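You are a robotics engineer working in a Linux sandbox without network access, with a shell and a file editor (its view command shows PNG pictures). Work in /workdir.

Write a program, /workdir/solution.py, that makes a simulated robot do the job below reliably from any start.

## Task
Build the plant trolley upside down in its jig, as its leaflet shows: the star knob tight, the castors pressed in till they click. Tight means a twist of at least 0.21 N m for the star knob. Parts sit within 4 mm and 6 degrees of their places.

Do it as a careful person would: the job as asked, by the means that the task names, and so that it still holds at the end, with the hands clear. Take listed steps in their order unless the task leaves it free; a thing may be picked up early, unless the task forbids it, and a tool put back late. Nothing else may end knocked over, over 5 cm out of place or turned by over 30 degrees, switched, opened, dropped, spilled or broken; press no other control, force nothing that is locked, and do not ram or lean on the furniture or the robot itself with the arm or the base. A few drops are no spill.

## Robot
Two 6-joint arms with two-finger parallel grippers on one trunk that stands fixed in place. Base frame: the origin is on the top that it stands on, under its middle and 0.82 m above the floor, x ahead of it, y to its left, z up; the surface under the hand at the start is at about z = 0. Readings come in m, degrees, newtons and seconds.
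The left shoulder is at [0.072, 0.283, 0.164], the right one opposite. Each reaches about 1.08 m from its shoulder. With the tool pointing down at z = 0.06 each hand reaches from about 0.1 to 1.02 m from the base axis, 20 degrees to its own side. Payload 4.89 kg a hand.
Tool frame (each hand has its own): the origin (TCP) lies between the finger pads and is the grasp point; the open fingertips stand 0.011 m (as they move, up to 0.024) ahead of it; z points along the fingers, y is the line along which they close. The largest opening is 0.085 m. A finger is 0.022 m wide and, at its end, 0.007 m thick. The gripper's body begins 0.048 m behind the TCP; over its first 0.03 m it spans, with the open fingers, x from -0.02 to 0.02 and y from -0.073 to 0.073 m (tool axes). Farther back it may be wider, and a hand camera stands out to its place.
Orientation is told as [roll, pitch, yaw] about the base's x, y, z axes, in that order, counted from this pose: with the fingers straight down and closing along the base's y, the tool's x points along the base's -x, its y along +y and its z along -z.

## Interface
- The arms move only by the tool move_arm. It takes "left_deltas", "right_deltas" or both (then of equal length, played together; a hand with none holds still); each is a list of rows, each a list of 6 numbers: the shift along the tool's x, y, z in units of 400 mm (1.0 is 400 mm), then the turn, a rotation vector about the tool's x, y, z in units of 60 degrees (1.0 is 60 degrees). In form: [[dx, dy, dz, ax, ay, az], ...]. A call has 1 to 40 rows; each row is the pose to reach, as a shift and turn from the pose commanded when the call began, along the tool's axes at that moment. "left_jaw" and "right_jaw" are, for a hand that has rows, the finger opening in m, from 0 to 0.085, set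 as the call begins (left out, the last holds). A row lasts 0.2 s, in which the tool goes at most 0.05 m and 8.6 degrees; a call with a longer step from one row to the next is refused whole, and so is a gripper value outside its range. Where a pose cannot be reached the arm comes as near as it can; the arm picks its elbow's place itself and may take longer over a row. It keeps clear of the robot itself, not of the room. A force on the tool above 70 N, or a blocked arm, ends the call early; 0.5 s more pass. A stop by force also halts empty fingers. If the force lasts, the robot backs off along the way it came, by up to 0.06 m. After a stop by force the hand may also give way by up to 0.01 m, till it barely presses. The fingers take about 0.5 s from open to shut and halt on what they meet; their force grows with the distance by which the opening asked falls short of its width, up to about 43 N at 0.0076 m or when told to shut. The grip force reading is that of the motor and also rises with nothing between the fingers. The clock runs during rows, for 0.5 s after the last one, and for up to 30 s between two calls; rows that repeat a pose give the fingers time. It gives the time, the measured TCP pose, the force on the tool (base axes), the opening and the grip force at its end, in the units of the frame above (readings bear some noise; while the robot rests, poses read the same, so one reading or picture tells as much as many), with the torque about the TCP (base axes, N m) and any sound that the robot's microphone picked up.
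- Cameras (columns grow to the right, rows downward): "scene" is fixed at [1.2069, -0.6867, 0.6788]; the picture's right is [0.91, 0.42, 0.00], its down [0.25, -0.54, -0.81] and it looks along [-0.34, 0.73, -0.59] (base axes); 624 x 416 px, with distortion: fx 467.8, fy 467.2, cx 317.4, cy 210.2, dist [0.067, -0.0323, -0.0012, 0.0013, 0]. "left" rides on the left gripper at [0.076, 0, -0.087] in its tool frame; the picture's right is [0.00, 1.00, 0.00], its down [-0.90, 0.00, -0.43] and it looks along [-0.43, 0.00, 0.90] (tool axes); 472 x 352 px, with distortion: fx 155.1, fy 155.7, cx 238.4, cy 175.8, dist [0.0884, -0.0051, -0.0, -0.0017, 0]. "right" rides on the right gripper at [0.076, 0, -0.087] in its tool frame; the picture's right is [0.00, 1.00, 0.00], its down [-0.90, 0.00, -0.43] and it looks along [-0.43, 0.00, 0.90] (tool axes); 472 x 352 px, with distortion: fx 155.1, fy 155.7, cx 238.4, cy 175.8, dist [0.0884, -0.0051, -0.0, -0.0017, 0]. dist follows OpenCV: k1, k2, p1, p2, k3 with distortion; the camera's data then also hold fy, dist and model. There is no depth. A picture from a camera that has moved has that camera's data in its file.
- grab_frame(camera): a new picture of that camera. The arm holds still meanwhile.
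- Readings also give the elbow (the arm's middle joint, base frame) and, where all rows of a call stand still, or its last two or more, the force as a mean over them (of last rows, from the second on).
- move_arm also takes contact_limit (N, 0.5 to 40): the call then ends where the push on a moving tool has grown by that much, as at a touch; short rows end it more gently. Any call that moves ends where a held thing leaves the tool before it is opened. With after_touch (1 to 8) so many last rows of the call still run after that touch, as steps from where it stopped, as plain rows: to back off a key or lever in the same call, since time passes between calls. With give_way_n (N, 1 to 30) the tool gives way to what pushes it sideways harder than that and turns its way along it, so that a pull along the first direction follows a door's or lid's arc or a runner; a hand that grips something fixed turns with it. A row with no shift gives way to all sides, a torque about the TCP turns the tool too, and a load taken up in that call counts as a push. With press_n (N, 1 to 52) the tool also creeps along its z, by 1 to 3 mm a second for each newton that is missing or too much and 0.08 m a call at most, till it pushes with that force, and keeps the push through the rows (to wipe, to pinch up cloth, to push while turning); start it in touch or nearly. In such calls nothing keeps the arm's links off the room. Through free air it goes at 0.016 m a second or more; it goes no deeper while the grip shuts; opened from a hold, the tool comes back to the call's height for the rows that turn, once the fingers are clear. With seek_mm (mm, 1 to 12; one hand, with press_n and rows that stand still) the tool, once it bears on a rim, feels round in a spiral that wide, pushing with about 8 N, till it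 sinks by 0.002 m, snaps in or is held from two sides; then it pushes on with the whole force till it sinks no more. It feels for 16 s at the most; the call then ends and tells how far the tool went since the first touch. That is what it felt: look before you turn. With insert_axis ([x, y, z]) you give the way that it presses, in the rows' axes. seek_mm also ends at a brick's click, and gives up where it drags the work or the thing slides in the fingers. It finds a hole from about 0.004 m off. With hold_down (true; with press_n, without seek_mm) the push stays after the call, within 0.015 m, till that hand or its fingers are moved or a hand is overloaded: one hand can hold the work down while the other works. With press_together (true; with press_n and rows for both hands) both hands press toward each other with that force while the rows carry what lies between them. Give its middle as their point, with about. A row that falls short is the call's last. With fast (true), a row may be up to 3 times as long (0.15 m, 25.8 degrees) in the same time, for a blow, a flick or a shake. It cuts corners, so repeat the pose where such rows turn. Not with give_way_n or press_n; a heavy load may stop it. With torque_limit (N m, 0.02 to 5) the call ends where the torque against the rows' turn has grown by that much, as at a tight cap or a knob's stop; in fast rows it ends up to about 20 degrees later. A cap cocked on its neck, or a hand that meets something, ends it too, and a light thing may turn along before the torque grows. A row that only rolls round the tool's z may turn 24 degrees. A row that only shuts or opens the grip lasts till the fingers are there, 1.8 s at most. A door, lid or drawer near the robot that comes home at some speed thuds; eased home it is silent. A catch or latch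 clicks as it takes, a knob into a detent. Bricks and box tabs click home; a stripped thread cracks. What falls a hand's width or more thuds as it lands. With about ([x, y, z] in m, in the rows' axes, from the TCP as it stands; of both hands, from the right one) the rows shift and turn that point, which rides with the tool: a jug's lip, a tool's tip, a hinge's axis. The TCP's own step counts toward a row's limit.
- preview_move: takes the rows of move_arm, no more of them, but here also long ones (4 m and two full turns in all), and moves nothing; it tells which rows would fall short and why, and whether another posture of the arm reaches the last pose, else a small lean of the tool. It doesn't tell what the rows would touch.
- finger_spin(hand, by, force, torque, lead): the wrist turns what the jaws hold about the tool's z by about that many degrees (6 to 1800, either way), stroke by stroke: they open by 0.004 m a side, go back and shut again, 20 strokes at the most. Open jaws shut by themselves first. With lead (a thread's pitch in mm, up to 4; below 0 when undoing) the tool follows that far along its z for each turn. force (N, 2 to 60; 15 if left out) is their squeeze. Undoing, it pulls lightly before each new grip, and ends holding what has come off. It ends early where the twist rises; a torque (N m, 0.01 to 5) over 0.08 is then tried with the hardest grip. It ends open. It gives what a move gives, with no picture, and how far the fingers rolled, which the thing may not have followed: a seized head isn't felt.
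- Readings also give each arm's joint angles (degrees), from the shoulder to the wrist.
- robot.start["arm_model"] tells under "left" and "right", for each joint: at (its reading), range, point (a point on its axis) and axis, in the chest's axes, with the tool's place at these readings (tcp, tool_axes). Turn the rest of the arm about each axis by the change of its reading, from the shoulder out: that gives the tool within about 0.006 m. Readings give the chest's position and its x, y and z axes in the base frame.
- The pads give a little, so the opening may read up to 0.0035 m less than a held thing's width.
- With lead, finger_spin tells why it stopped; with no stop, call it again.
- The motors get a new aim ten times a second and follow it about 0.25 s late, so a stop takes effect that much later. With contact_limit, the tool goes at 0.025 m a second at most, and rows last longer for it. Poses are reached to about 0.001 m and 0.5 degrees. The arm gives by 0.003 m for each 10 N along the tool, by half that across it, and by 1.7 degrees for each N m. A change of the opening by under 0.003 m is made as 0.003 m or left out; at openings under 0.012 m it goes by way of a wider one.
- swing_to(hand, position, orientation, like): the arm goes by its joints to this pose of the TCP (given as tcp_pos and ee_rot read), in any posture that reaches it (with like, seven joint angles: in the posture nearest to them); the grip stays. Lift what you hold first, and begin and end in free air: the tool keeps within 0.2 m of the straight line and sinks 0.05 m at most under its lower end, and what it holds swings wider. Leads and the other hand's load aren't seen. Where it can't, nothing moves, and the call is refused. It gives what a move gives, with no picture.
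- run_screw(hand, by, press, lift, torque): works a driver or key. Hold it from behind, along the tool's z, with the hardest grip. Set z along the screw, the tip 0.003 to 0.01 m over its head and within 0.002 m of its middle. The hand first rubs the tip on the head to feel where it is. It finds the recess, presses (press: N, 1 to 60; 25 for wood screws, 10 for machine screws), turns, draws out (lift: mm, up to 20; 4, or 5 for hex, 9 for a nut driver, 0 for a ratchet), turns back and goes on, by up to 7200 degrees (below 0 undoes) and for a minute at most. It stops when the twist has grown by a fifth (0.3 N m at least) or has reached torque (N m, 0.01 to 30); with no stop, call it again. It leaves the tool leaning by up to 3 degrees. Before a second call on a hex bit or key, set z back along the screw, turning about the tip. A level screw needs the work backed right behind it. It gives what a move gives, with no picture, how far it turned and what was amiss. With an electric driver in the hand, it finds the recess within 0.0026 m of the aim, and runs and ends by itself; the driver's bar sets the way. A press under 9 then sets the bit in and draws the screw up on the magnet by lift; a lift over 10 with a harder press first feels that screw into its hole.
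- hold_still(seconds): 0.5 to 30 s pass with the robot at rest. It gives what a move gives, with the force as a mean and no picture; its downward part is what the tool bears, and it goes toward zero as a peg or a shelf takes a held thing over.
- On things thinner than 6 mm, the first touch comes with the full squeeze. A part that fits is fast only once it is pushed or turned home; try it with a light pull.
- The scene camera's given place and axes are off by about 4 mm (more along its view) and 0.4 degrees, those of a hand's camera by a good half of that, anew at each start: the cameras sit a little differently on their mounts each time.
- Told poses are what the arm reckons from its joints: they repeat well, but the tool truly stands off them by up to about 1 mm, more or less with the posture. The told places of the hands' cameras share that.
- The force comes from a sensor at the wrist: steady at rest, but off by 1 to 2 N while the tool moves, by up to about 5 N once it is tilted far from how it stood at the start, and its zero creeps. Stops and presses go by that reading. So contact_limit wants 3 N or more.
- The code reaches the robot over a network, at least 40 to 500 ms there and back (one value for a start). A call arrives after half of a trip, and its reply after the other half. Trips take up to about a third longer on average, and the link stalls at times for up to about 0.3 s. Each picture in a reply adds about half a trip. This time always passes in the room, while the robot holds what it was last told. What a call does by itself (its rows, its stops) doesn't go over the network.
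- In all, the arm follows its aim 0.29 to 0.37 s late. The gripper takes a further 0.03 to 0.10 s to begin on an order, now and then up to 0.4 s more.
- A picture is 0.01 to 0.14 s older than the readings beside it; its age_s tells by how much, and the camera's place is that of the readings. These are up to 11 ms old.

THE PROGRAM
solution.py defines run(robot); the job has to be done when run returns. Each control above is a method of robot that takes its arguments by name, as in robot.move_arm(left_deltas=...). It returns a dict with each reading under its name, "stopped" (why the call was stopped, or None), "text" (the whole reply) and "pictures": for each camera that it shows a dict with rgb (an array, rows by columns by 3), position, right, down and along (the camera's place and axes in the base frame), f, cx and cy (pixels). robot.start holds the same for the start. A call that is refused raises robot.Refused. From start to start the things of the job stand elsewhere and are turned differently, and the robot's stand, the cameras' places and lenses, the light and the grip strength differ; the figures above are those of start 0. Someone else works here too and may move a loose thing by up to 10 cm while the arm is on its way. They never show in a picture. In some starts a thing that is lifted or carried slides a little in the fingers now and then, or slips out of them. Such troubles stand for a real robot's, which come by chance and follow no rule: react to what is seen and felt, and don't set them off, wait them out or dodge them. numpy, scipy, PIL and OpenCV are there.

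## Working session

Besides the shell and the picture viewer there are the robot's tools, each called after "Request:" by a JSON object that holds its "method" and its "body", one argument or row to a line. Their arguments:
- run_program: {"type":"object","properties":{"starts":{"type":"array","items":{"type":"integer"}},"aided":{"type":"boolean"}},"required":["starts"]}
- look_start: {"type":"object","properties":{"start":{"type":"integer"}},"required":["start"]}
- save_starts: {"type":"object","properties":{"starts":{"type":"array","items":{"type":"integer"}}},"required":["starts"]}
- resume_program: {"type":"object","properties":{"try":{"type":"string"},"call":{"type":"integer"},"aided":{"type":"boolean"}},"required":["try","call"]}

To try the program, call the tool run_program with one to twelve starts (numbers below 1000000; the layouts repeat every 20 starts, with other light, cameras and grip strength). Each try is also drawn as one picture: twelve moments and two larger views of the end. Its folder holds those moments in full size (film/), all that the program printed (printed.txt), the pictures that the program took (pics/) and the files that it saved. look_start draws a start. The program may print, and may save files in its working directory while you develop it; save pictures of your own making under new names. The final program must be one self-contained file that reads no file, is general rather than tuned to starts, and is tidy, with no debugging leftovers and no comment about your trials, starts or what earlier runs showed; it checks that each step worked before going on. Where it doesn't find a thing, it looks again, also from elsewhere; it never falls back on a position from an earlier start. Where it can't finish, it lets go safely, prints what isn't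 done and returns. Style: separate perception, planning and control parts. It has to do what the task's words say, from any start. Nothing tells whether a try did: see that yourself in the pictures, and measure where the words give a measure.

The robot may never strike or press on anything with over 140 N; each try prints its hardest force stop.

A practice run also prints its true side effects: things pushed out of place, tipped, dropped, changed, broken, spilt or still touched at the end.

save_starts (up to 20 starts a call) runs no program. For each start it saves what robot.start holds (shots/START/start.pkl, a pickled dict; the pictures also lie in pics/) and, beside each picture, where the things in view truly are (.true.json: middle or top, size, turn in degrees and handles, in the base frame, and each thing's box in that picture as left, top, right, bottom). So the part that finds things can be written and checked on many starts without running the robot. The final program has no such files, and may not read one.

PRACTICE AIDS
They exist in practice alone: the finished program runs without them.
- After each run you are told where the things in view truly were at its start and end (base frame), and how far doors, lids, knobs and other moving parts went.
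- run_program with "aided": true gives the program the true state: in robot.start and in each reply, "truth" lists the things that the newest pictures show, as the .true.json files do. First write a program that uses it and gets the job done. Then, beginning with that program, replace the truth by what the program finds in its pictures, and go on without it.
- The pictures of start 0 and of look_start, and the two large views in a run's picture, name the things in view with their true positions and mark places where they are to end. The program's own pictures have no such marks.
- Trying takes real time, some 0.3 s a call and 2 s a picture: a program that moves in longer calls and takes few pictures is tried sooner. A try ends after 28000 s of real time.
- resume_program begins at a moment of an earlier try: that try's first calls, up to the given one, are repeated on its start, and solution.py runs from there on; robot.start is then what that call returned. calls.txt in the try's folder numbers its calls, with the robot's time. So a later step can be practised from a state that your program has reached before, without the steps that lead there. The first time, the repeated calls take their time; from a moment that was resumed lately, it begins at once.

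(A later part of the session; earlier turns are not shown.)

View /workdir/pics/a.png

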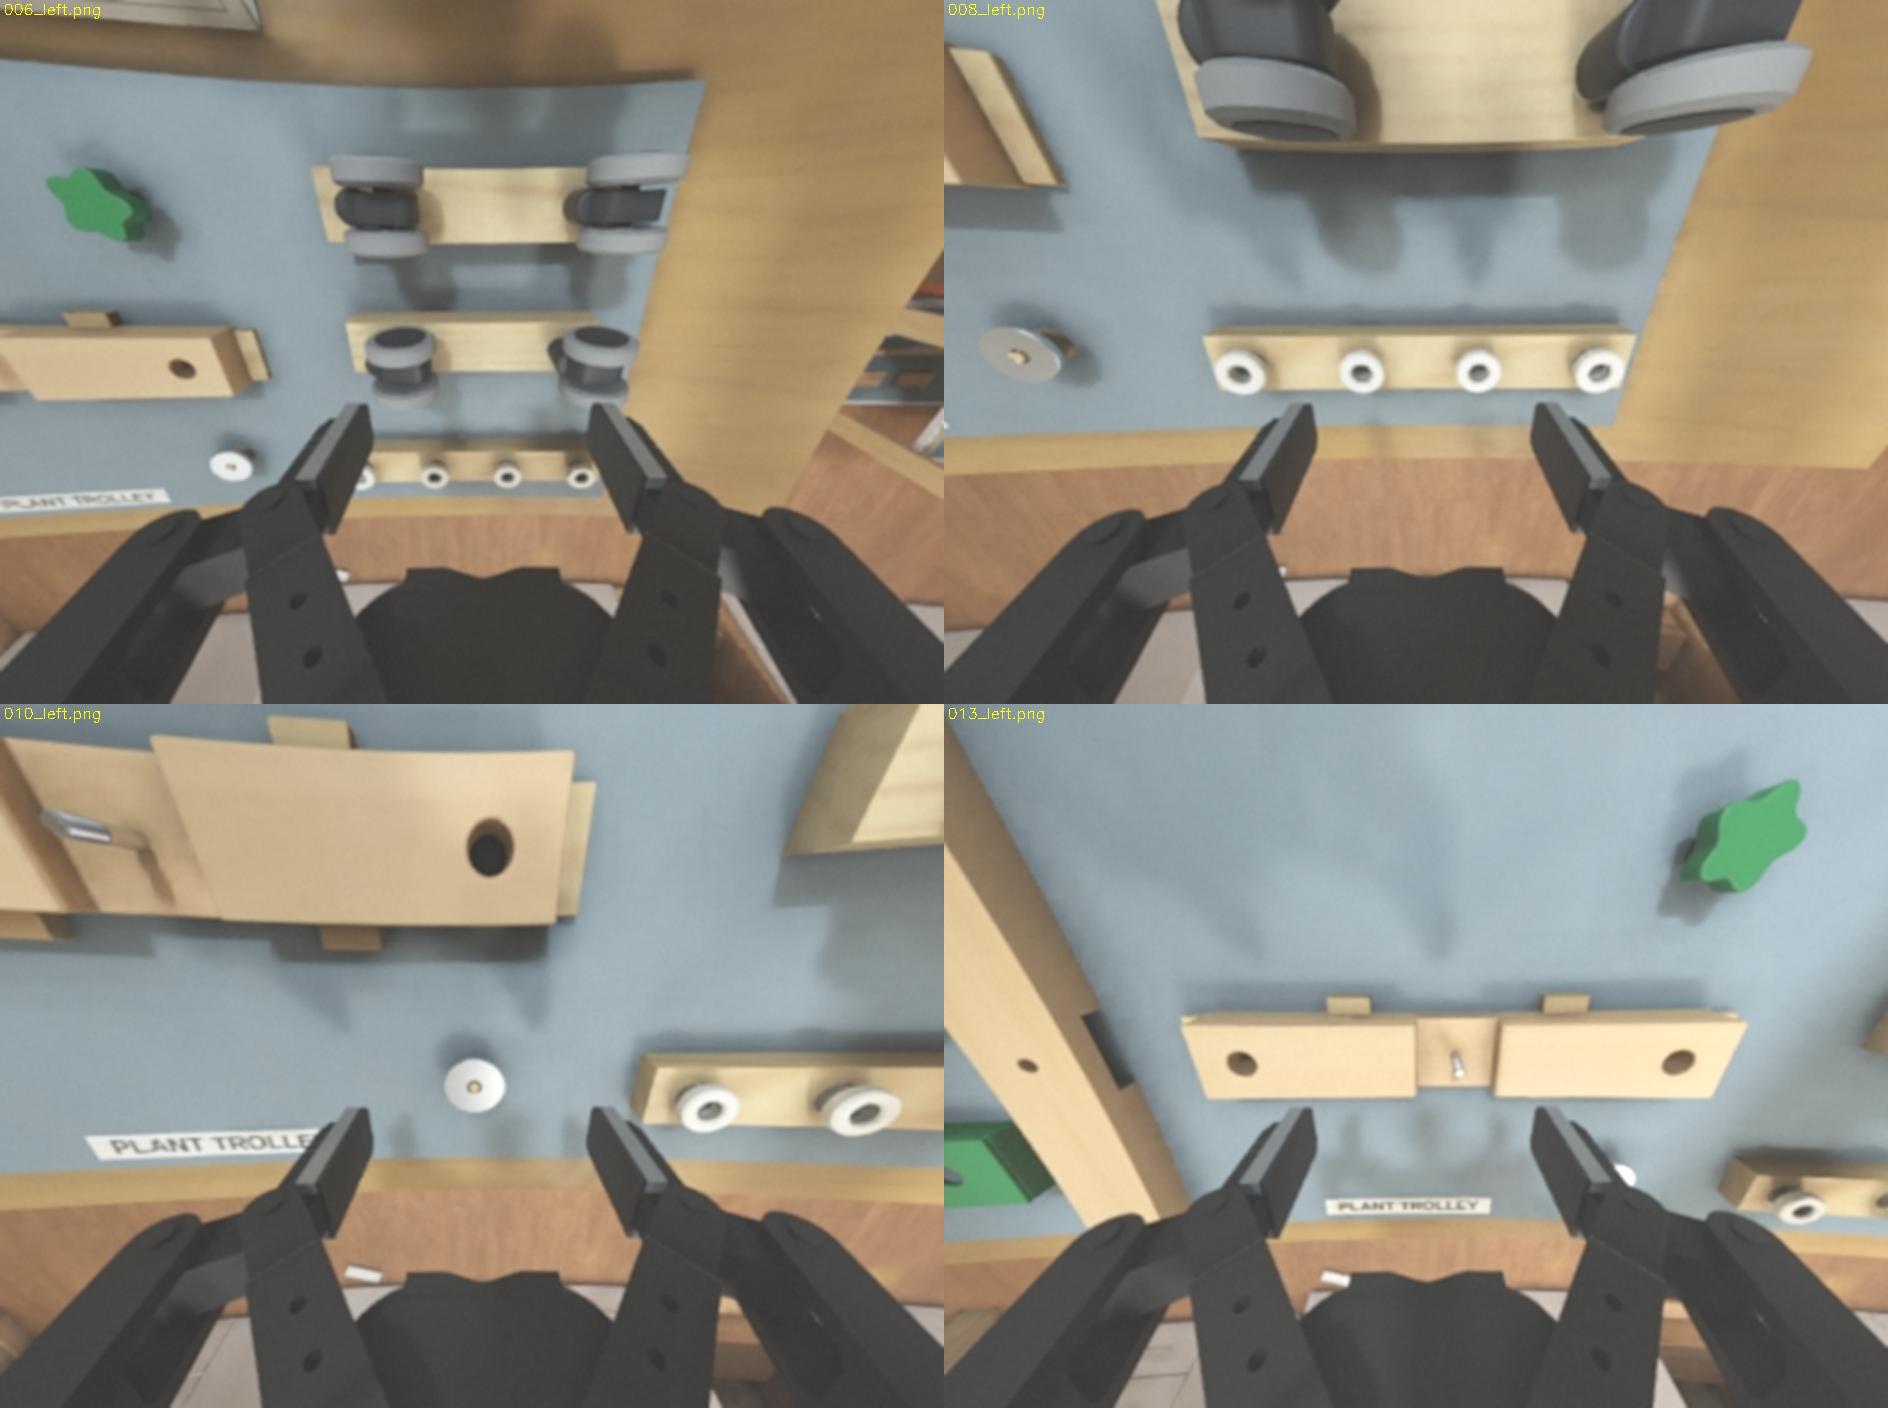

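View /workdir/pics/b.png

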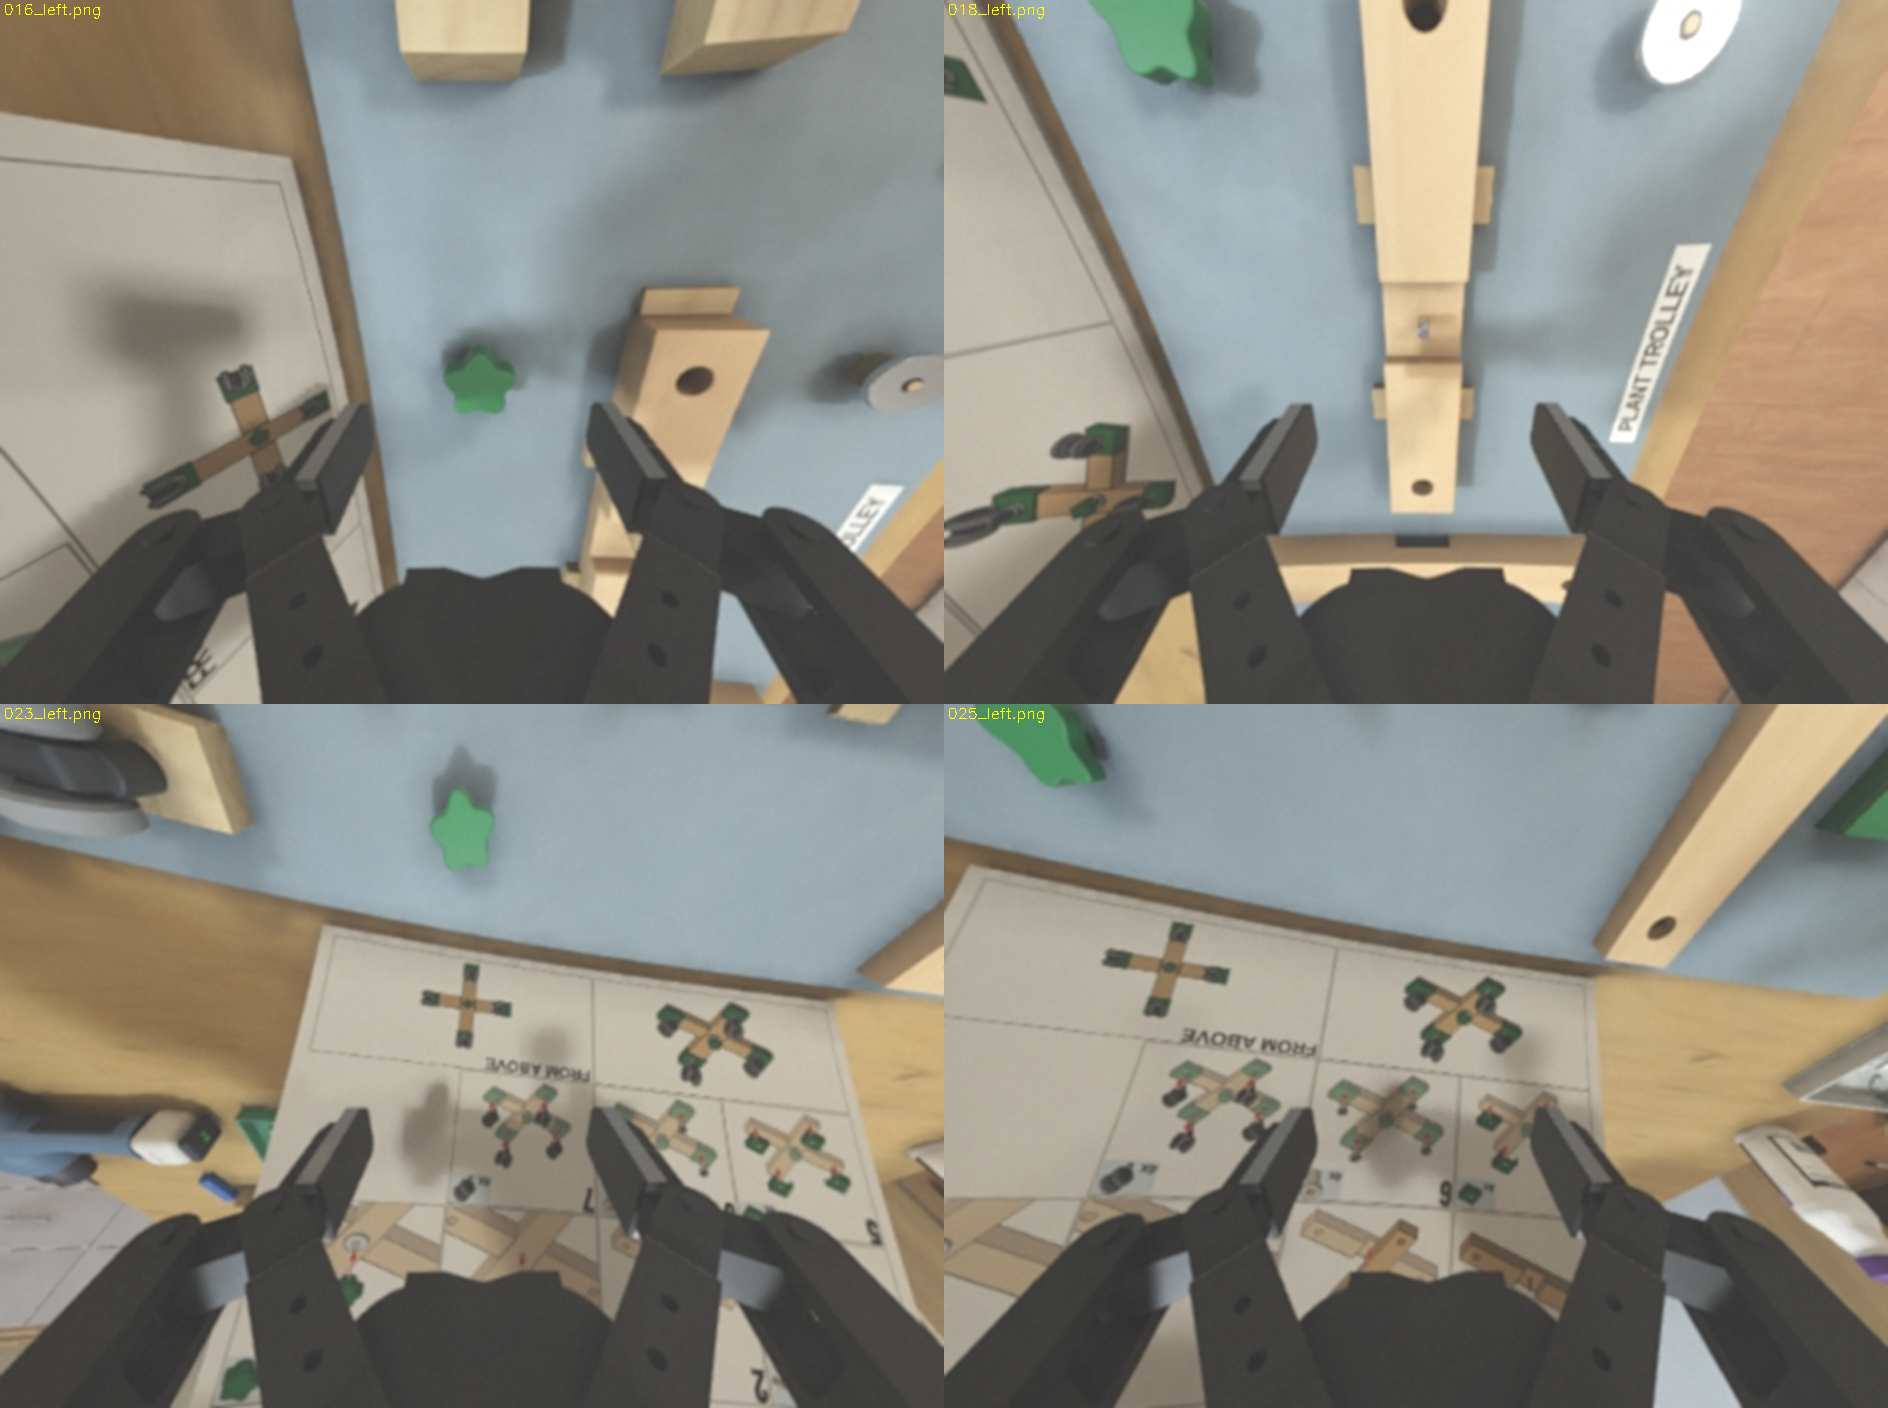

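View /workdir/pics/c.png

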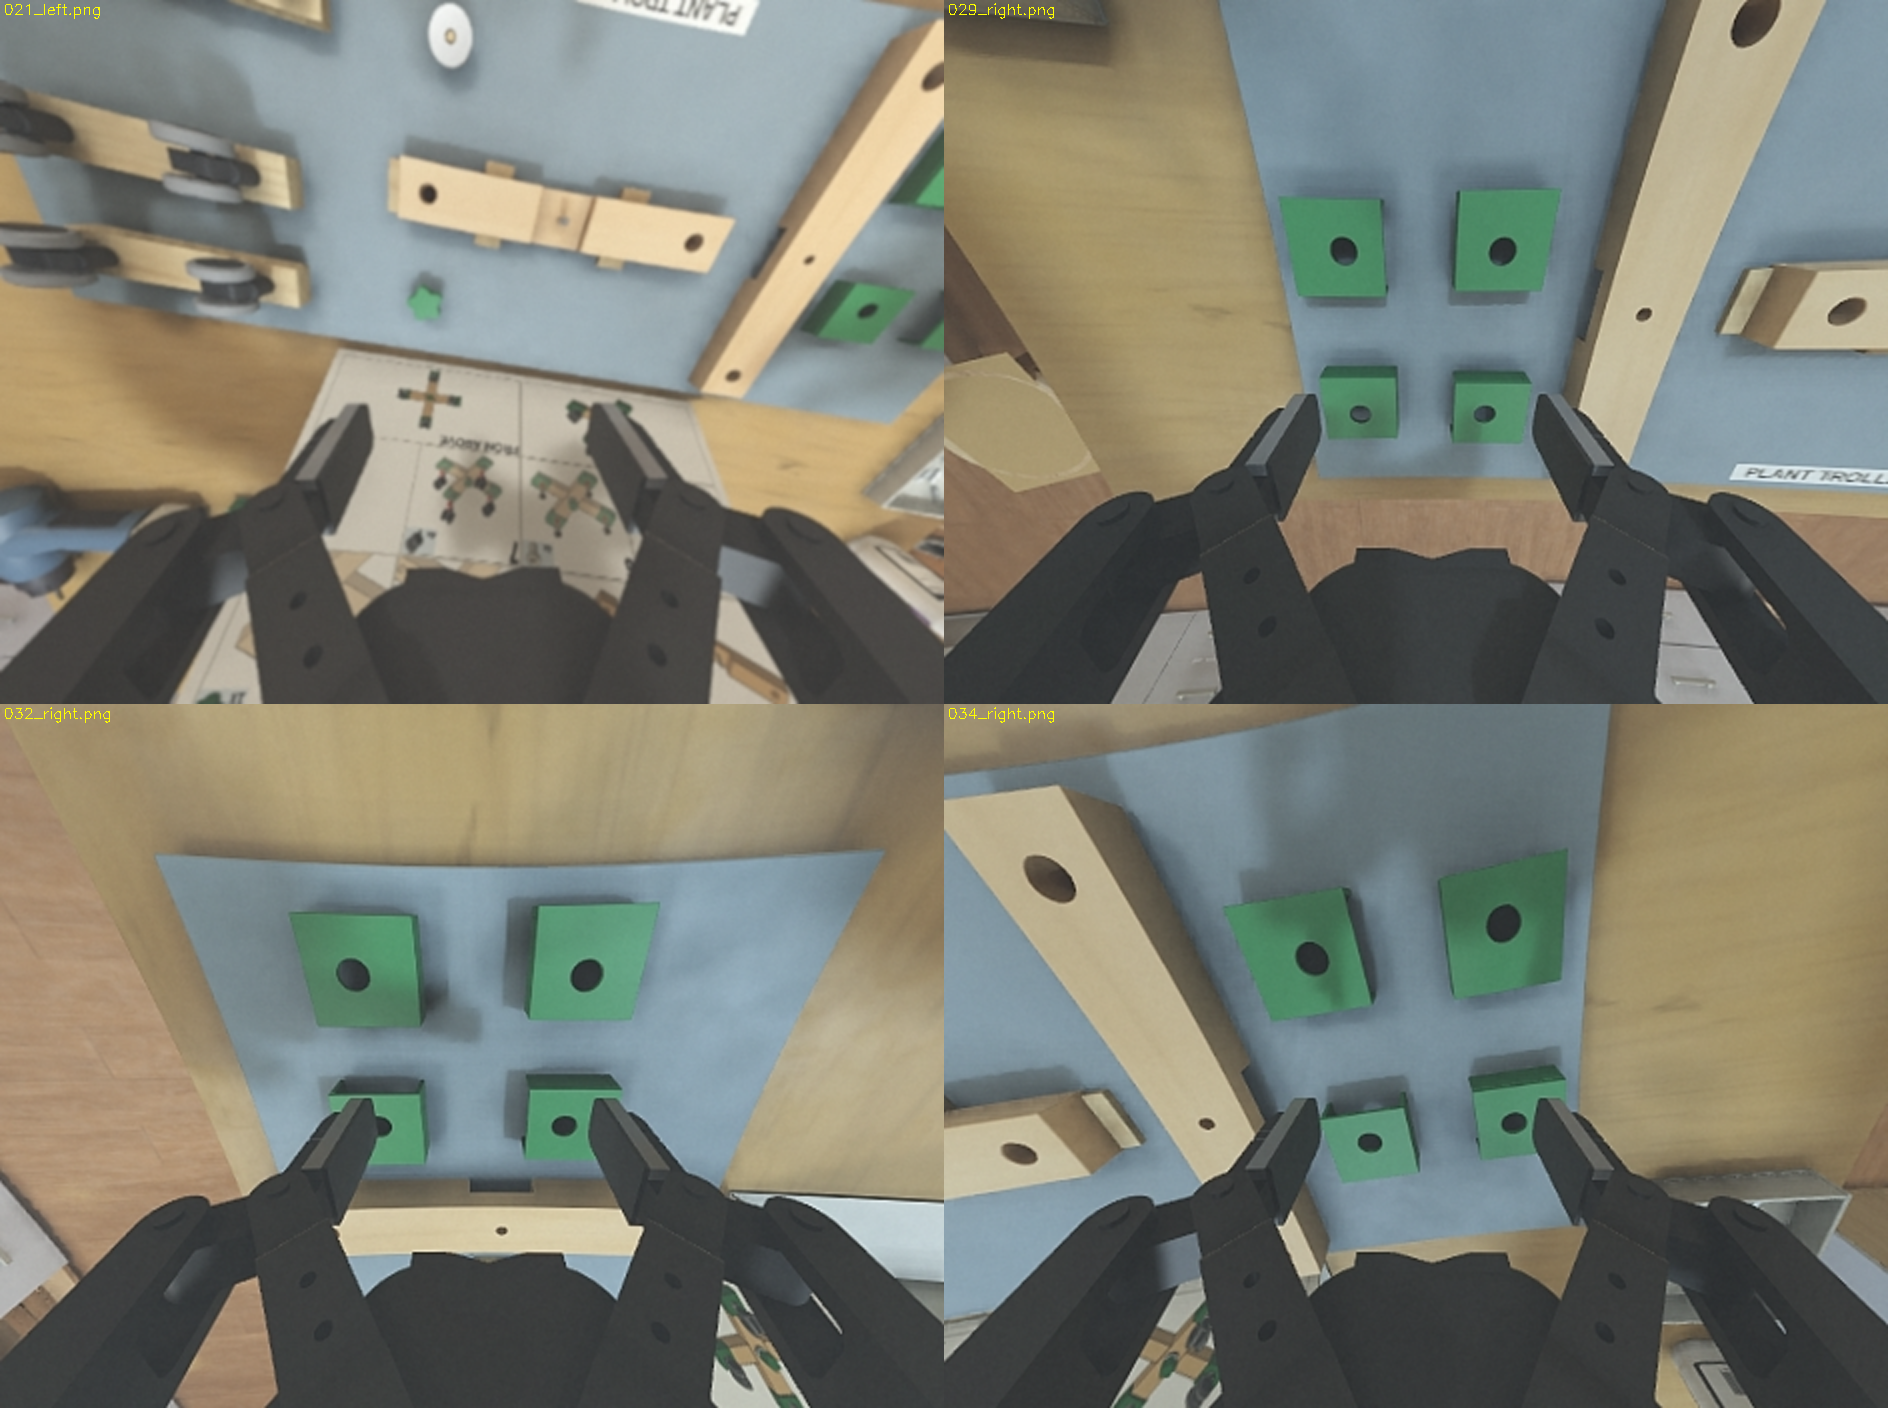

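View /workdir/runs/003_start0/film.png

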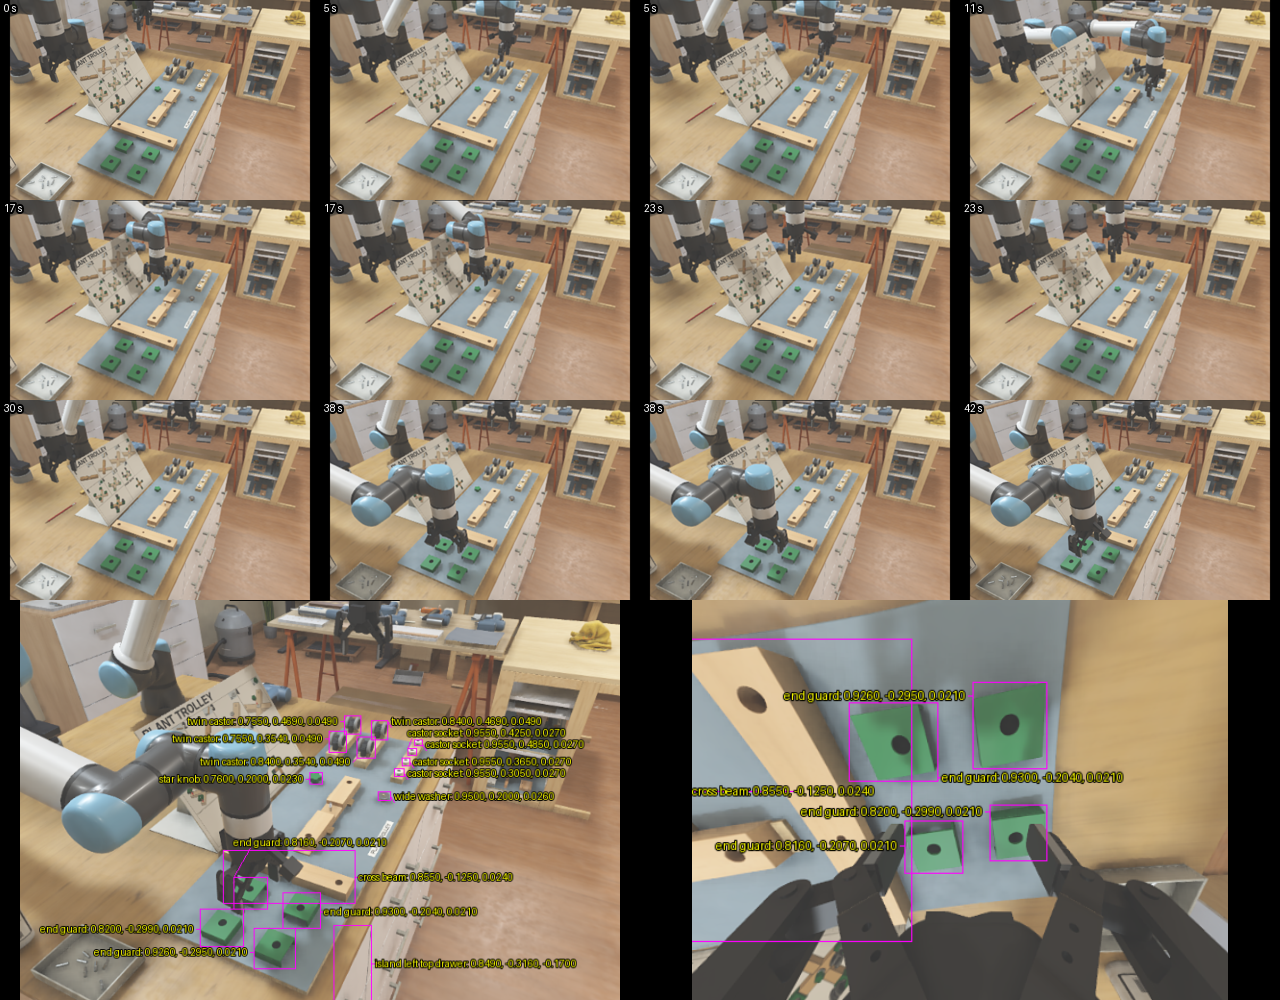

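```bash
cd /workdir; cat > dev/geo.py <<'EOF'
import numpy as np, cv2, json
from scipy.spatial.transform import Rotation as Rot
class Cam:
    def __init__(s, f, corr=None):
        d = json.load(open(f[:-4]+'.json')); s.im = cv2.imread(f)
        s.p = np.array(d['position']); M = np.array([d['right'], d['down'], d['along']]).T
        u,_,vt = np.linalg.svd(M); s.M = u@vt
        s.K = np.array([[d['f'],0,d['cx']],[0,d['fy'],d['cy']],[0,0,1]]); s.d = np.array(d['dist'],float)
        s.p0, s.M0 = s.p.copy(), s.M.copy()
        if corr is not None: s.set(corr)
    def set(s, c):
        s.p = s.p0 + s.M0 @ np.array(c[:3]); s.M = s.M0 @ Rot.from_rotvec(c[3:6]).as_matrix()
    def proj(s, P):
        q = (np.asarray(P)-s.p) @ s.M
        x, y = q[...,0]/q[...,2], q[...,1]/q[...,2]; r = x*x+y*y
        k1,k2,p1,p2,k3 = s.d; g = 1+k1*r+k2*r*r+k3*r**3
        return np.stack([s.K[0,0]*(x*g+2*p1*x*y+p2*(r+2*x*x))+s.K[0,2], s.K[1,1]*(y*g+p1*(r+2*y*y)+2*p2*x*y)+s.K[1,2]],-1)
    def ray(s, uv):
        n = cv2.undistortPointsIter(np.array(uv,float).reshape(-1,1,2), s.K, s.d, None, None, (3,50,1e-9)).reshape(-1,2)
        return np.c_[n, np.ones(len(n))] @ s.M.T
    def onz(s, uv, z):
        r = s.ray(uv); return s.p + r*((z-s.p[2])/r[:,2:])
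    def top(s, c, half, z, res=0.00025):
        n = int(2*half/res); a = (np.arange(n)-(n-1)/2)*res
        X, Y = np.meshgrid(c[0]+a, c[1]+a, indexing='ij')
        uv = s.proj(np.stack([X,Y,np.full_like(X,z)],-1)).astype(np.float32)
        return cv2.remap(s.im, uv[...,0], uv[...,1], cv2.INTER_CUBIC)
def tri(cams, uvs):
    A = np.zeros((3,3)); b = np.zeros(3)
    for c,uv in zip(cams,uvs):
        r = c.ray(uv)[0]; r/=np.linalg.norm(r); Q = np.eye(3)-np.outer(r,r); A+=Q; b+=Q@c.p
    return np.linalg.solve(A,b)
EOF
cat > dev/t1.py <<'EOF'
import sys; sys.path.insert(0,'dev')
from geo import *
from scipy.optimize import least_squares
P='runs/003_start0/pics/%03d_left.png'
# manual pts at 2x scale
obs={'holeL':{6:(182,368),10:(490,848-704),13:(1678-944,1062-704),16:(694,381),21:(428,193)},
'holeR':{13:(1242-944,1063-704),18:(1422-944,487),21:(693,242)},
'washer':{6:(231,466),8:(1018-944,356),10:(474,1086-704),16:(913,385),18:(1691-944,24),21:(450,36)},
'bolt':{10:(50,818-704),13:(1460-944,1073-704),18:(1423-944,329)},
'xb':{13:(1028-944,1066-704),21:(809,260)},
}
cams={k:Cam(P%k) for k in [6,8,10,13,16,18,21]}
def res(c,ret=False):
    for k in cams: cams[k].set(c)
    r=[];out={}
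    for n,o in obs.items():
        uv=[(np.array(v)+.5)/2-.5 for v in o.values()]
        X=tri([cams[k] for k in o],uv); out[n]=X
        for k,u in zip(o,uv): r+=list(cams[k].proj(X)-u)
    r+=[(out['washer'][2]-0.028)*1000,(out['holeL'][2]-0.036)*1000]
    r+=list(c[:3]/0.003*0.5)+list(c[3:]/0.005*0.5)
    return out if ret else np.array(r)
s=least_squares(res,np.zeros(6),x_scale=1e-3); print(s.x, np.std(s.fun)); print(res(s.x,True))
np.save('dev/c0.npy',s.x)
EOF
python3 dev/t1.py
```

```text
[-0.00054079  0.00085584 -0.00303817  0.00378144 -0.00020737  0.00260391] 0.4247320686165919
{'holeL': array([0.85405397, 0.20378003, 0.03615061]), 'holeR': array([ 0.85367152, -0.02724807,  0.03670346]), 'washer': array([0.94916934, 0.19770087, 0.02775738]), 'bolt': array([0.85388573, 0.08923081, 0.04810011]), 'xb': array([ 0.85344099, -0.12464754,  0.03866543])}
```

```bash
cd /workdir; cat > dev/t2.py <<'EOF'
import sys; sys.path.insert(0,'dev')
from geo import *
c0=np.load('dev/c0.npy')
P='runs/003_start0/pics/%03d_%s.png'
def grid(im,half,res=0.0002):
    n=im.shape[0]; im=im.copy()
    for k in np.arange(-half,half+1e-9,0.01):
        i=int(round((n-1)/2+k/res)); 
        cv2.line(im,(i,0),(i,8),(0,0,255),1); cv2.line(im,(0,i),(8,i),(0,0,255),1)
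        for l in np.arange(-half,half+1e-9,0.01):
            j=int(round((n-1)/2+l/res)); cv2.circle(im,(i,j),1,(0,0,255),-1)
    return im
v=[(10,'left',(0.855,0.205),0.036),(13,'left',(0.855,0.09),0.036),(10,'left',(0.95,0.2),0.027),(16,'left',(0.76,0.2),0.033),
(8,'left',(0.955,0.365),0.040),(6,'left',(0.755,0.354),0.063),(29,'right',(0.82,-0.207),0.030),(29,'right',(0.855,-0.125),0.036)]
ims=[grid(Cam(P%(k,n),c0 if n=='left' else None).top(c,0.04,z,0.0002),0.04) for k,n,c,z in v]
cv2.imwrite('pics/a.png',np.vstack([np.hstack(ims[:4]),np.hstack(ims[4:])]))
EOF
python3 dev/t2.py
```

```text
(no output)
```

View /workdir/pics/a.png

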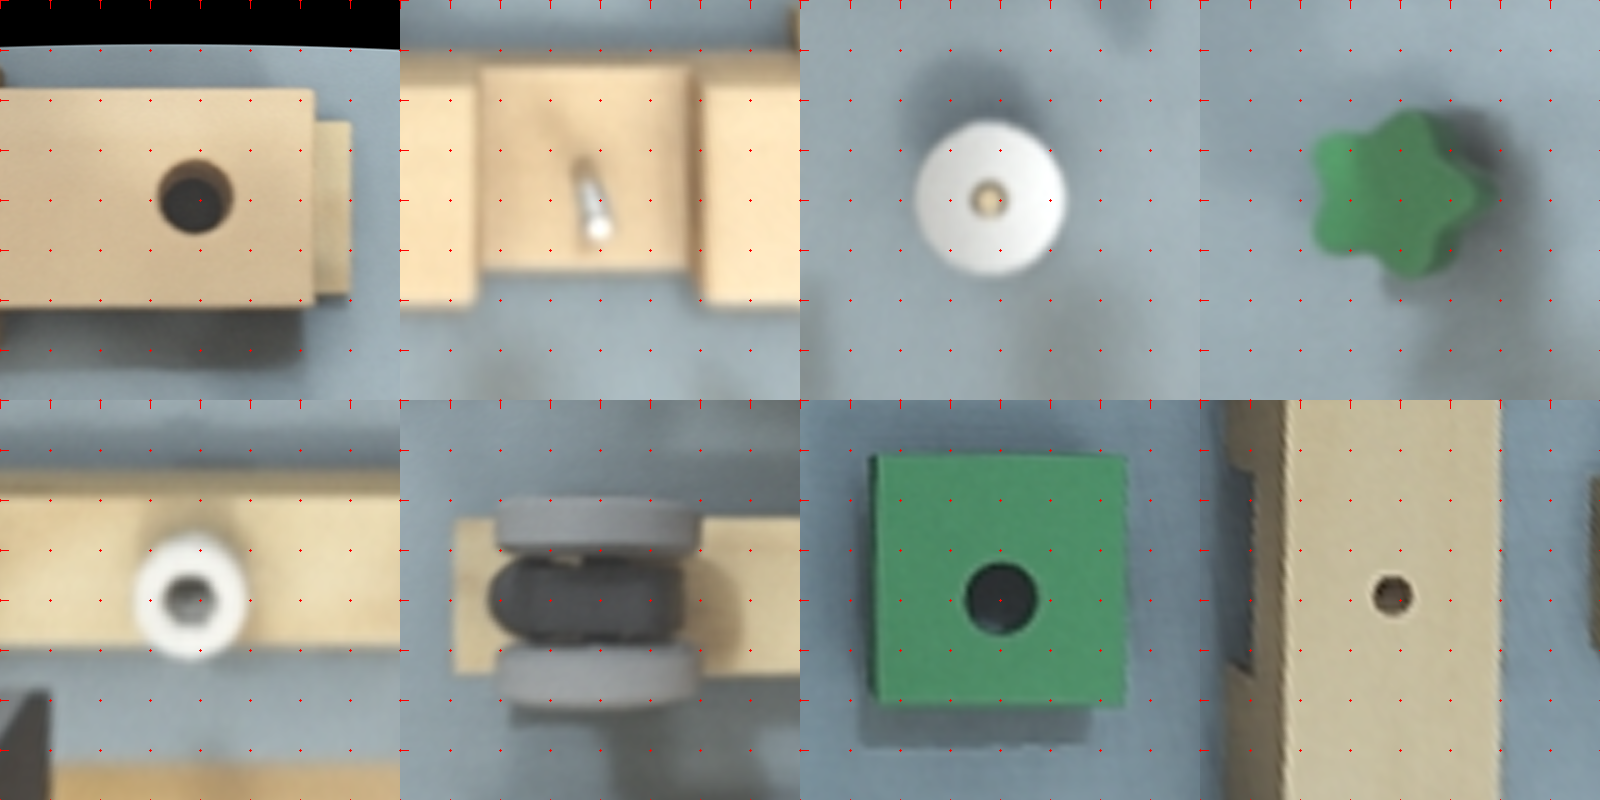

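```bash
cd /workdir; cat > dev/t3.py <<'EOF'
import sys; sys.path.insert(0,'dev')
from geo import *
c0=np.load('dev/c0.npy')
P='runs/003_start0/pics/%03d_%s.png'
h=lambda u,v:((u+.5)/2-.5,(v+.5)/2-.5)
c21,c23,c25=[Cam(P%(k,'left'),c0) for k in (21,23,25)]
print(tri([c21,c23,c25],[h(338,349),h(324,926-704),h(970-944,865-704)]))
print(tri([c21,c23,c25],[h(690,401),h(833,1000-704),h(1594-944,977-704)]))
s=Cam('shots/0/pics/000_scene.png'); l=Cam('shots/0/pics/000_left.png',c0)
print(tri([s,l],[(241,68),(218,69)]))
s1=Cam('shots/1/pics/000_scene.png')
for uv in [(345,62),(496,115)]: print(s1.onz(uv,0.265))
print(s1.onz((308,170),0.0))
import pickle
for k in (8,9,14,17,18,19):
  for c in ['scene','left','right']:
    for t in json.load(open(f'shots/{k}/pics/000_{c}.true.json'))['things']:
        if 'leaf' in t['name']: print(k,t)
EOF
python3 dev/t3.py
cat > dev/kin.py <<'EOF'
import numpy as np
from scipy.spatial.transform import Rotation as Rot
R0 = np.diag([-1.0, 1.0, -1.0])
def chain(side,p,R):
    """points of the arm for tool pose; returns dict or None"""
    s=1 if side=='left' else -1
    base=np.array([0.06,0.42*s,0.164])
    z=R[:,2]; w3=p-0.242*z
    d=w3[:2]-base[:2]; r=np.linalg.norm(d)
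    b=np.arctan2(d[1],d[0])+s*np.arcsin(0.127/r)
    e=np.array([np.cos(b),np.sin(b),0]); n=-s*np.array([-e[1],e[0],0])  # inward
    a=np.cross(n,z); a/=np.linalg.norm(a)
    if a@e<0: a=-a
    w2=w3-0.1*a; w1=w2-0.127*n
    u,v=(w1-base)@e,w1[2]-base[2]; D=np.hypot(u,v)
    if D>0.817: return None
    ang=np.arctan2(v,u)+np.arccos((0.425**2+D*D-0.392**2)/(2*0.425*D))
    el=base+0.425*(np.cos(ang)*e+np.sin(ang)*np.array([0,0,1]))
    f=(w1-el)/0.392
    caps=[(base+0.138*n,el+0.138*n,0.05),(el+0.02*n,el+0.14*n,0.058),(el+0.007*n,w1+0.007*n,0.038),(w1-0.01*n,w1+0.127*n,0.04),(w2-0.01*a,w3,0.04),(w3-0.02*z,w3+0.15*z,0.04)]
    return dict(el=el,w1=w1,w2=w2,w3=w3,D=D,caps=caps)
def leaf(cx,cy):
    t=np.linspace(0,1,30); y=np.linspace(-.21,.21,85)
    T,Y=np.meshgrid(t,y)
    return np.stack([cx+0.0965-T*0.124,cy+Y,T*0.265],-1).reshape(-1,3)
def clear(caps,P):
    out=[]
    for a,b,r in caps:
        t=np.clip((P-a)@(b-a)/((b-a)@(b-a)),0,1)
        out.append(np.linalg.norm(P-a-t[:,None]*(b-a),axis=1).min()-r)
    return np.array(out)
def lean(yaw,az,deg):
    ax=np.array([np.sin(np.radians(az)),-np.cos(np.radians(az)),0])
    return Rot.from_rotvec(ax*np.radians(deg)).as_matrix()@Rot.from_euler('z',yaw,degrees=True).as_matrix()@R0
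if __name__=='__main__':
    print(chain('left',np.array([0.619,0.3338,0.2988]),R0)['el'],chain('right',np.array([0.571,-0.1779,0.2655]),R0)['el'])
    P=np.vstack([leaf(cx,cy) for cx in (0.57,0.595) for cy in (0.04,0.14)])
    for side,name,p,azs in [('left','C',(0.855,0.09,0.05),[0]),('left','Lh',(0.855,0.205,0.04),[0]),('left','Rh',(0.855,-0.025,0.045),[0,-30,-60,-90]),('left','near',(0.74,0.09,0.04),[0]),('left','far',(0.97,0.09,0.04),[0,-20]),
       ('left','washer',(0.95,0.2,0.035),[0,-15]),('left','sock',(0.955,0.305,0.045),[0]),('right','C',(0.855,0.09,0.036),[0,30]),('right','Rh',(0.855,-0.025,0.04),[0,90]),('right','near',(0.74,0.09,0.04),[0]),('right','Lh',(0.855,0.205,0.04),[30,90]),('right','far',(0.97,0.09,0.04),[0,30]),
       ('left','ho',(0.76,-0.03,0.03),[0]),('right','ho',(0.76,-0.03,0.03),[0]),('left','ho2',(0.77,0.17,0.03),[0]),('right','ho2',(0.77,0.17,0.03),[0]),('right','g',(0.93,-0.207,0.03),[0])]:
        for az in azs:
            s=''
            for deg in range(0,41,5):
                c=chain(side,np.array(p),lean(0,az,deg))
                s+='      --     ' if c is None else ' %2d:%3.0f/%3.0f/%d'%(deg,c['D']*1000,clear(c['caps'],P).min()*1000,clear(c['caps'],P).argmin())
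            print('%5s %6s az%4d'%(side,name,az),s)
EOF
python3 dev/kin.py
```

```text
[0.68237365 0.2897045  0.00703016]
[ 0.68342503 -0.12999861  0.00300845]
[0.52388314 0.31950587 0.25662883]
[[ 0.51054527 -0.07679328  0.265     ]]
[[0.524904   0.34511973 0.265     ]]
[[ 6.60651083e-01 -7.71565225e-02  1.11022302e-16]]
8 {'name': 'trolley leaflet', 'centre': [0.579, 0.046, 0.133], 'size': [0.42, 0.193, 0.265], 'yaw': 90.0, 'tilt': 0, 'foot_top_z': [0.0, 0.265], 'box': [233, 91, 363, 237]}
8 {'name': 'trolley leaflet', 'centre': [0.579, 0.046, 0.133], 'size': [0.42, 0.193, 0.265], 'yaw': 90.0, 'tilt': 0, 'foot_top_z': [0.0, 0.265], 'box': [-21, 183, 111, 286]}
8 {'name': 'trolley leaflet', 'centre': [0.579, 0.046, 0.133], 'size': [0.42, 0.193, 0.265], 'yaw': 90.0, 'tilt': 0, 'foot_top_z': [0.0, 0.265], 'box': [180, 94, 492, 180]}
9 {'name': 'trolley leaflet', 'centre': [0.577, 0.112, 0.133], 'size': [0.42, 0.193, 0.265], 'yaw': 88.0, 'tilt': 0, 'foot_top_z': [0.0, 0.265], 'box': [328, 66, 477, 237]}
9 {'name': 'trolley leaflet', 'centre': [0.577, 0.112, 0.133], 'size': [0.42, 0.193, 0.265], 'yaw': 88.0, 'tilt': 0, 'foot_top_z': [0.0, 0.265], 'box': [-23, 39, 238, 151]}
9 {'name': 'trolley leaflet', 'centre': [0.577, 0.112, 0.133], 'size': [0.42, 0.193, 0.265], 'yaw': 88.0, 'tilt': 0, 'foot_top_z': [0.0, 0.265], 'box': [241, 88, 492, 187]}
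14 {'name': 'trolley leaflet', 'centre': [0.582, 0.058, 0.133], 'size': [0.42, 0.193, 0.265], 'yaw': 87.0, 'tilt': 0, 'foot_top_z': [0.0, 0.265], 'box': [308, 63, 471, 244]}
14 {'name': 'trolley leaflet', 'centre': [0.582, 0.058, 0.133], 'size': [0.42, 0.193, 0.265], 'yaw': 87.0, 'tilt': 0, 'foot_top_z': [0.0, 0.265], 'box': [-20, 72, 185, 183]}
14 {'name': 'trolley leaflet', 'centre': [0.582, 0.058, 0.133], 'size': [0.42, 0.193, 0.265], 'yaw': 87.0, 'tilt': 0, 'foot_top_z': [0.0, 0.265], 'box': [210, 92, 492, 184]}
17 {'name': 'trolley leaflet', 'centre': [0.581, 0.087, 0.133], 'size': [0.42, 0.193, 0.265], 'yaw': 87.0, 'tilt': 0, 'foot_top_z': [0.0, 0.265], 'box': [310, 78, 470, 254]}
17 {'name': 'trolley leaflet', 'centre': [0.581, 0.087, 0.133], 'size': [0.42, 0.193, 0.265], 'yaw': 87.0, 'tilt': 0, 'foot_top_z': [0.0, 0.265], 'box': [-21, 61, 198, 167]}
17 {'name': 'trolley leaflet', 'centre': [0.581, 0.087, 0.133], 'size': [0.42, 0.193, 0.265], 'yaw': 87.0, 'tilt': 0, 'foot_top_z': [0.0, 0.265], 'box': [240, 92, 492, 181]}
18 {'name': 'trolley leaflet', 'centre': [0.571, 0.102, 0.133], 'size': [0.42, 0.193, 0.265], 'yaw': 89.0, 'tilt': 0, 'foot_top_z': [0.0, 0.265], 'box': [329, 84, 484, 266]}
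18 {'name': 'trolley leaflet', 'centre': [0.571, 0.102, 0.133], 'size': [0.42, 0.193, 0.265], 'yaw': 89.0, 'tilt': 0, 'foot_top_z': [0.0, 0.265], 'box': [-17, 124, 255, 215]}
18 {'name': 'trolley leaflet', 'centre': [0.571, 0.102, 0.133], 'size': [0.42, 0.193, 0.265], 'yaw': 89.0, 'tilt': 0, 'foot_top_z': [0.0, 0.265], 'box': [253, 96, 492, 174]}
19 {'name': 'trolley leaflet', 'centre': [0.593, 0.137, 0.133], 'size': [0.42, 0.193, 0.265], 'yaw': 91.0, 'tilt': 0, 'foot_top_z': [0.0, 0.265], 'box': [315, 100, 477, 269]}
19 {'name': 'trolley leaflet', 'centre': [0.593, 0.137, 0.133], 'size': [0.42, 0.193, 0.265], 'yaw': 91.0, 'tilt': 0, 'foot_top_z': [0.0, 0.265], 'box': [-17, 114, 251, 196]}
19 {'name': 'trolley leaflet', 'centre': [0.593, 0.137, 0.133], 'size': [0.42, 0.193, 0.265], 'yaw': 91.0, 'tilt': 0, 'foot_top_z': [0.0, 0.265], 'box': [244, 97, 492, 185]}
[0.12144307 0.42452233 0.58451076] [ 0.12494973 -0.40575415  0.58376611]
 left      C az   0   0:762/ 37/2  5:742/ 38/2 10:722/ 34/2 15:703/ 25/2 20:685/ 14/2 25:669/  1/2 30:654/-14/2 35:641/-29/2 40:630/-36/4
 left     Lh az   0   0:723/ 46/2  5:702/ 41/2 10:681/ 32/2 15:661/ 20/2 20:643/  6/2 25:626/ -9/2 30:610/-25/2 35:597/-37/2 40:586/-38/4
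 left     Rh az   0   0:812/-25/2  5:792/  1/2 10:774/  8/2 15:756/  7/2 20:739/  1/2 25:724/ -8/2 30:710/-21/2 35:699/-34/2 40:689/-36/2
 left     Rh az -30   0:812/-25/2  5:789/  4/2 10:768/ 12/2 15:748/ 11/2 20:728/  6/2 25:710/ -4/2 30:694/-15/2 35:680/-28/2 40:668/-36/2
 left     Rh az -60   0:812/-25/2  5:793/  2/2 10:774/ 12/2 15:756/ 15/2 20:739/ 12/2 25:724/  7/2 30:709/ -1/2 35:696/-11/2 40:685/-22/2
 left     Rh az -90   0:812/-25/2  5:801/ -5/2 10:791/  4/2 15:781/  9/2 20:771/ 11/2 25:762/ 11/2 30:754/  8/2 35:746/  4/2 40:740/ -2/2
 left   near az   0   0:656/ 28/4  5:636/  5/4 10:616/-17/4 15:598/-38/4 20:580/-38/4 25:564/-40/3 30:550/-39/3 35:538/-38/4 40:528/-39/5
 left    far az   0       --           --           --      15:808/-36/2 20:790/-22/2 25:774/-17/2 30:759/-19/2 35:747/-26/2 40:736/-34/2
 left    far az -20       --           --           --      15:804/-32/2 20:785/-16/2 25:767/-12/2 30:751/-14/2 35:737/-20/2 40:725/-29/2
 left washer az   0   0:816/-28/2  5:794/ -3/2 10:774/ 10/2 15:754/ 13/2 20:736/ 11/2 25:719/  4/2 30:704/ -5/2 35:690/-16/2 40:679/-28/2
 left washer az -15   0:816/-28/2  5:794/ -1/2 10:773/ 13/2 15:752/ 16/2 20:733/ 15/2 25:715/  9/2 30:699/  2/2 35:685/ -5/2 40:673/ -9/2
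 left   sock az   0   0:803/ 30/1  5:781/ 52/2 10:760/ 57/2 15:739/ 57/2 20:720/ 54/2 25:703/ 49/2 30:687/ 44/2 35:673/ 38/2 40:661/ 35/2
right      C az   0       --           --      10:807/-34/2 15:790/-22/2 20:775/-21/2 25:760/-26/2 30:747/-36/2 35:736/-36/2 40:727/-36/2
right      C az  30       --           --      10:800/-22/2 15:780/-13/2 20:761/-12/2 25:744/-17/2 30:728/-23/2 35:714/-25/2 40:702/-28/2
right     Rh az   0   0:787/ 47/2  5:768/ 47/2 10:749/ 43/2 15:730/ 35/2 20:713/ 26/2 25:698/ 16/2 30:684/  0/4 35:672/-19/4 40:662/-36/4
right     Rh az  90   0:787/ 47/2  5:778/ 61/2 10:768/ 73/2 15:760/ 85/2 20:751/ 96/2 25:743/106/2 30:736/112/4 35:729/107/4 40:723/103/4
right   near az   0   0:750/ 20/2  5:732/ 14/4 10:715/ -9/4 15:699/-31/4 20:684/-39/3 25:670/-37/3 30:657/-39/4 35:647/-38/4 40:638/-39/5
right     Lh az  30       --           --           --           --           --      25:812/-37/2 30:797/-35/2 35:783/-38/2 40:772/-38/2
right     Lh az  90       --           --           --           --           --           --           --           --           --     
right    far az   0       --           --           --           --           --           --           --           --           --     
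right    far az  30       --           --           --           --           --           --           --      35:813/ -6/2 40:801/ -3/2
 left     ho az   0   0:730/ 22/2  5:712/ 15/2 10:694/  2/4 15:677/-21/4 20:661/-36/4 25:647/-39/3 30:634/-40/4 35:623/-39/4 40:614/-39/4
right     ho az   0   0:700/ 41/2  5:680/ 21/4 10:661/ -1/4 15:644/-24/4 20:627/-35/4 25:612/-39/3 30:599/-39/3 35:587/-39/3 40:578/-38/4
 left    ho2 az   0   0:651/ 30/2  5:630/ 16/2 10:610/  1/2 15:590/-20/4 20:572/-38/4 25:556/-38/3 30:541/-38/3 35:528/-38/4 40:518/-39/4
right    ho2 az   0       --       5:805/-28/2 10:788/-21/2 15:773/-24/2 20:759/-32/2 25:746/-37/2 30:734/-38/4 35:724/-38/4 40:716/-38/4
right      g az   0   0:794/ 76/1  5:773/101/1 10:752/120/1 15:732/130/4 20:714/109/4 25:697/ 89/4 30:682/ 70/4 35:669/ 52/4 40:658/ 37/4
```

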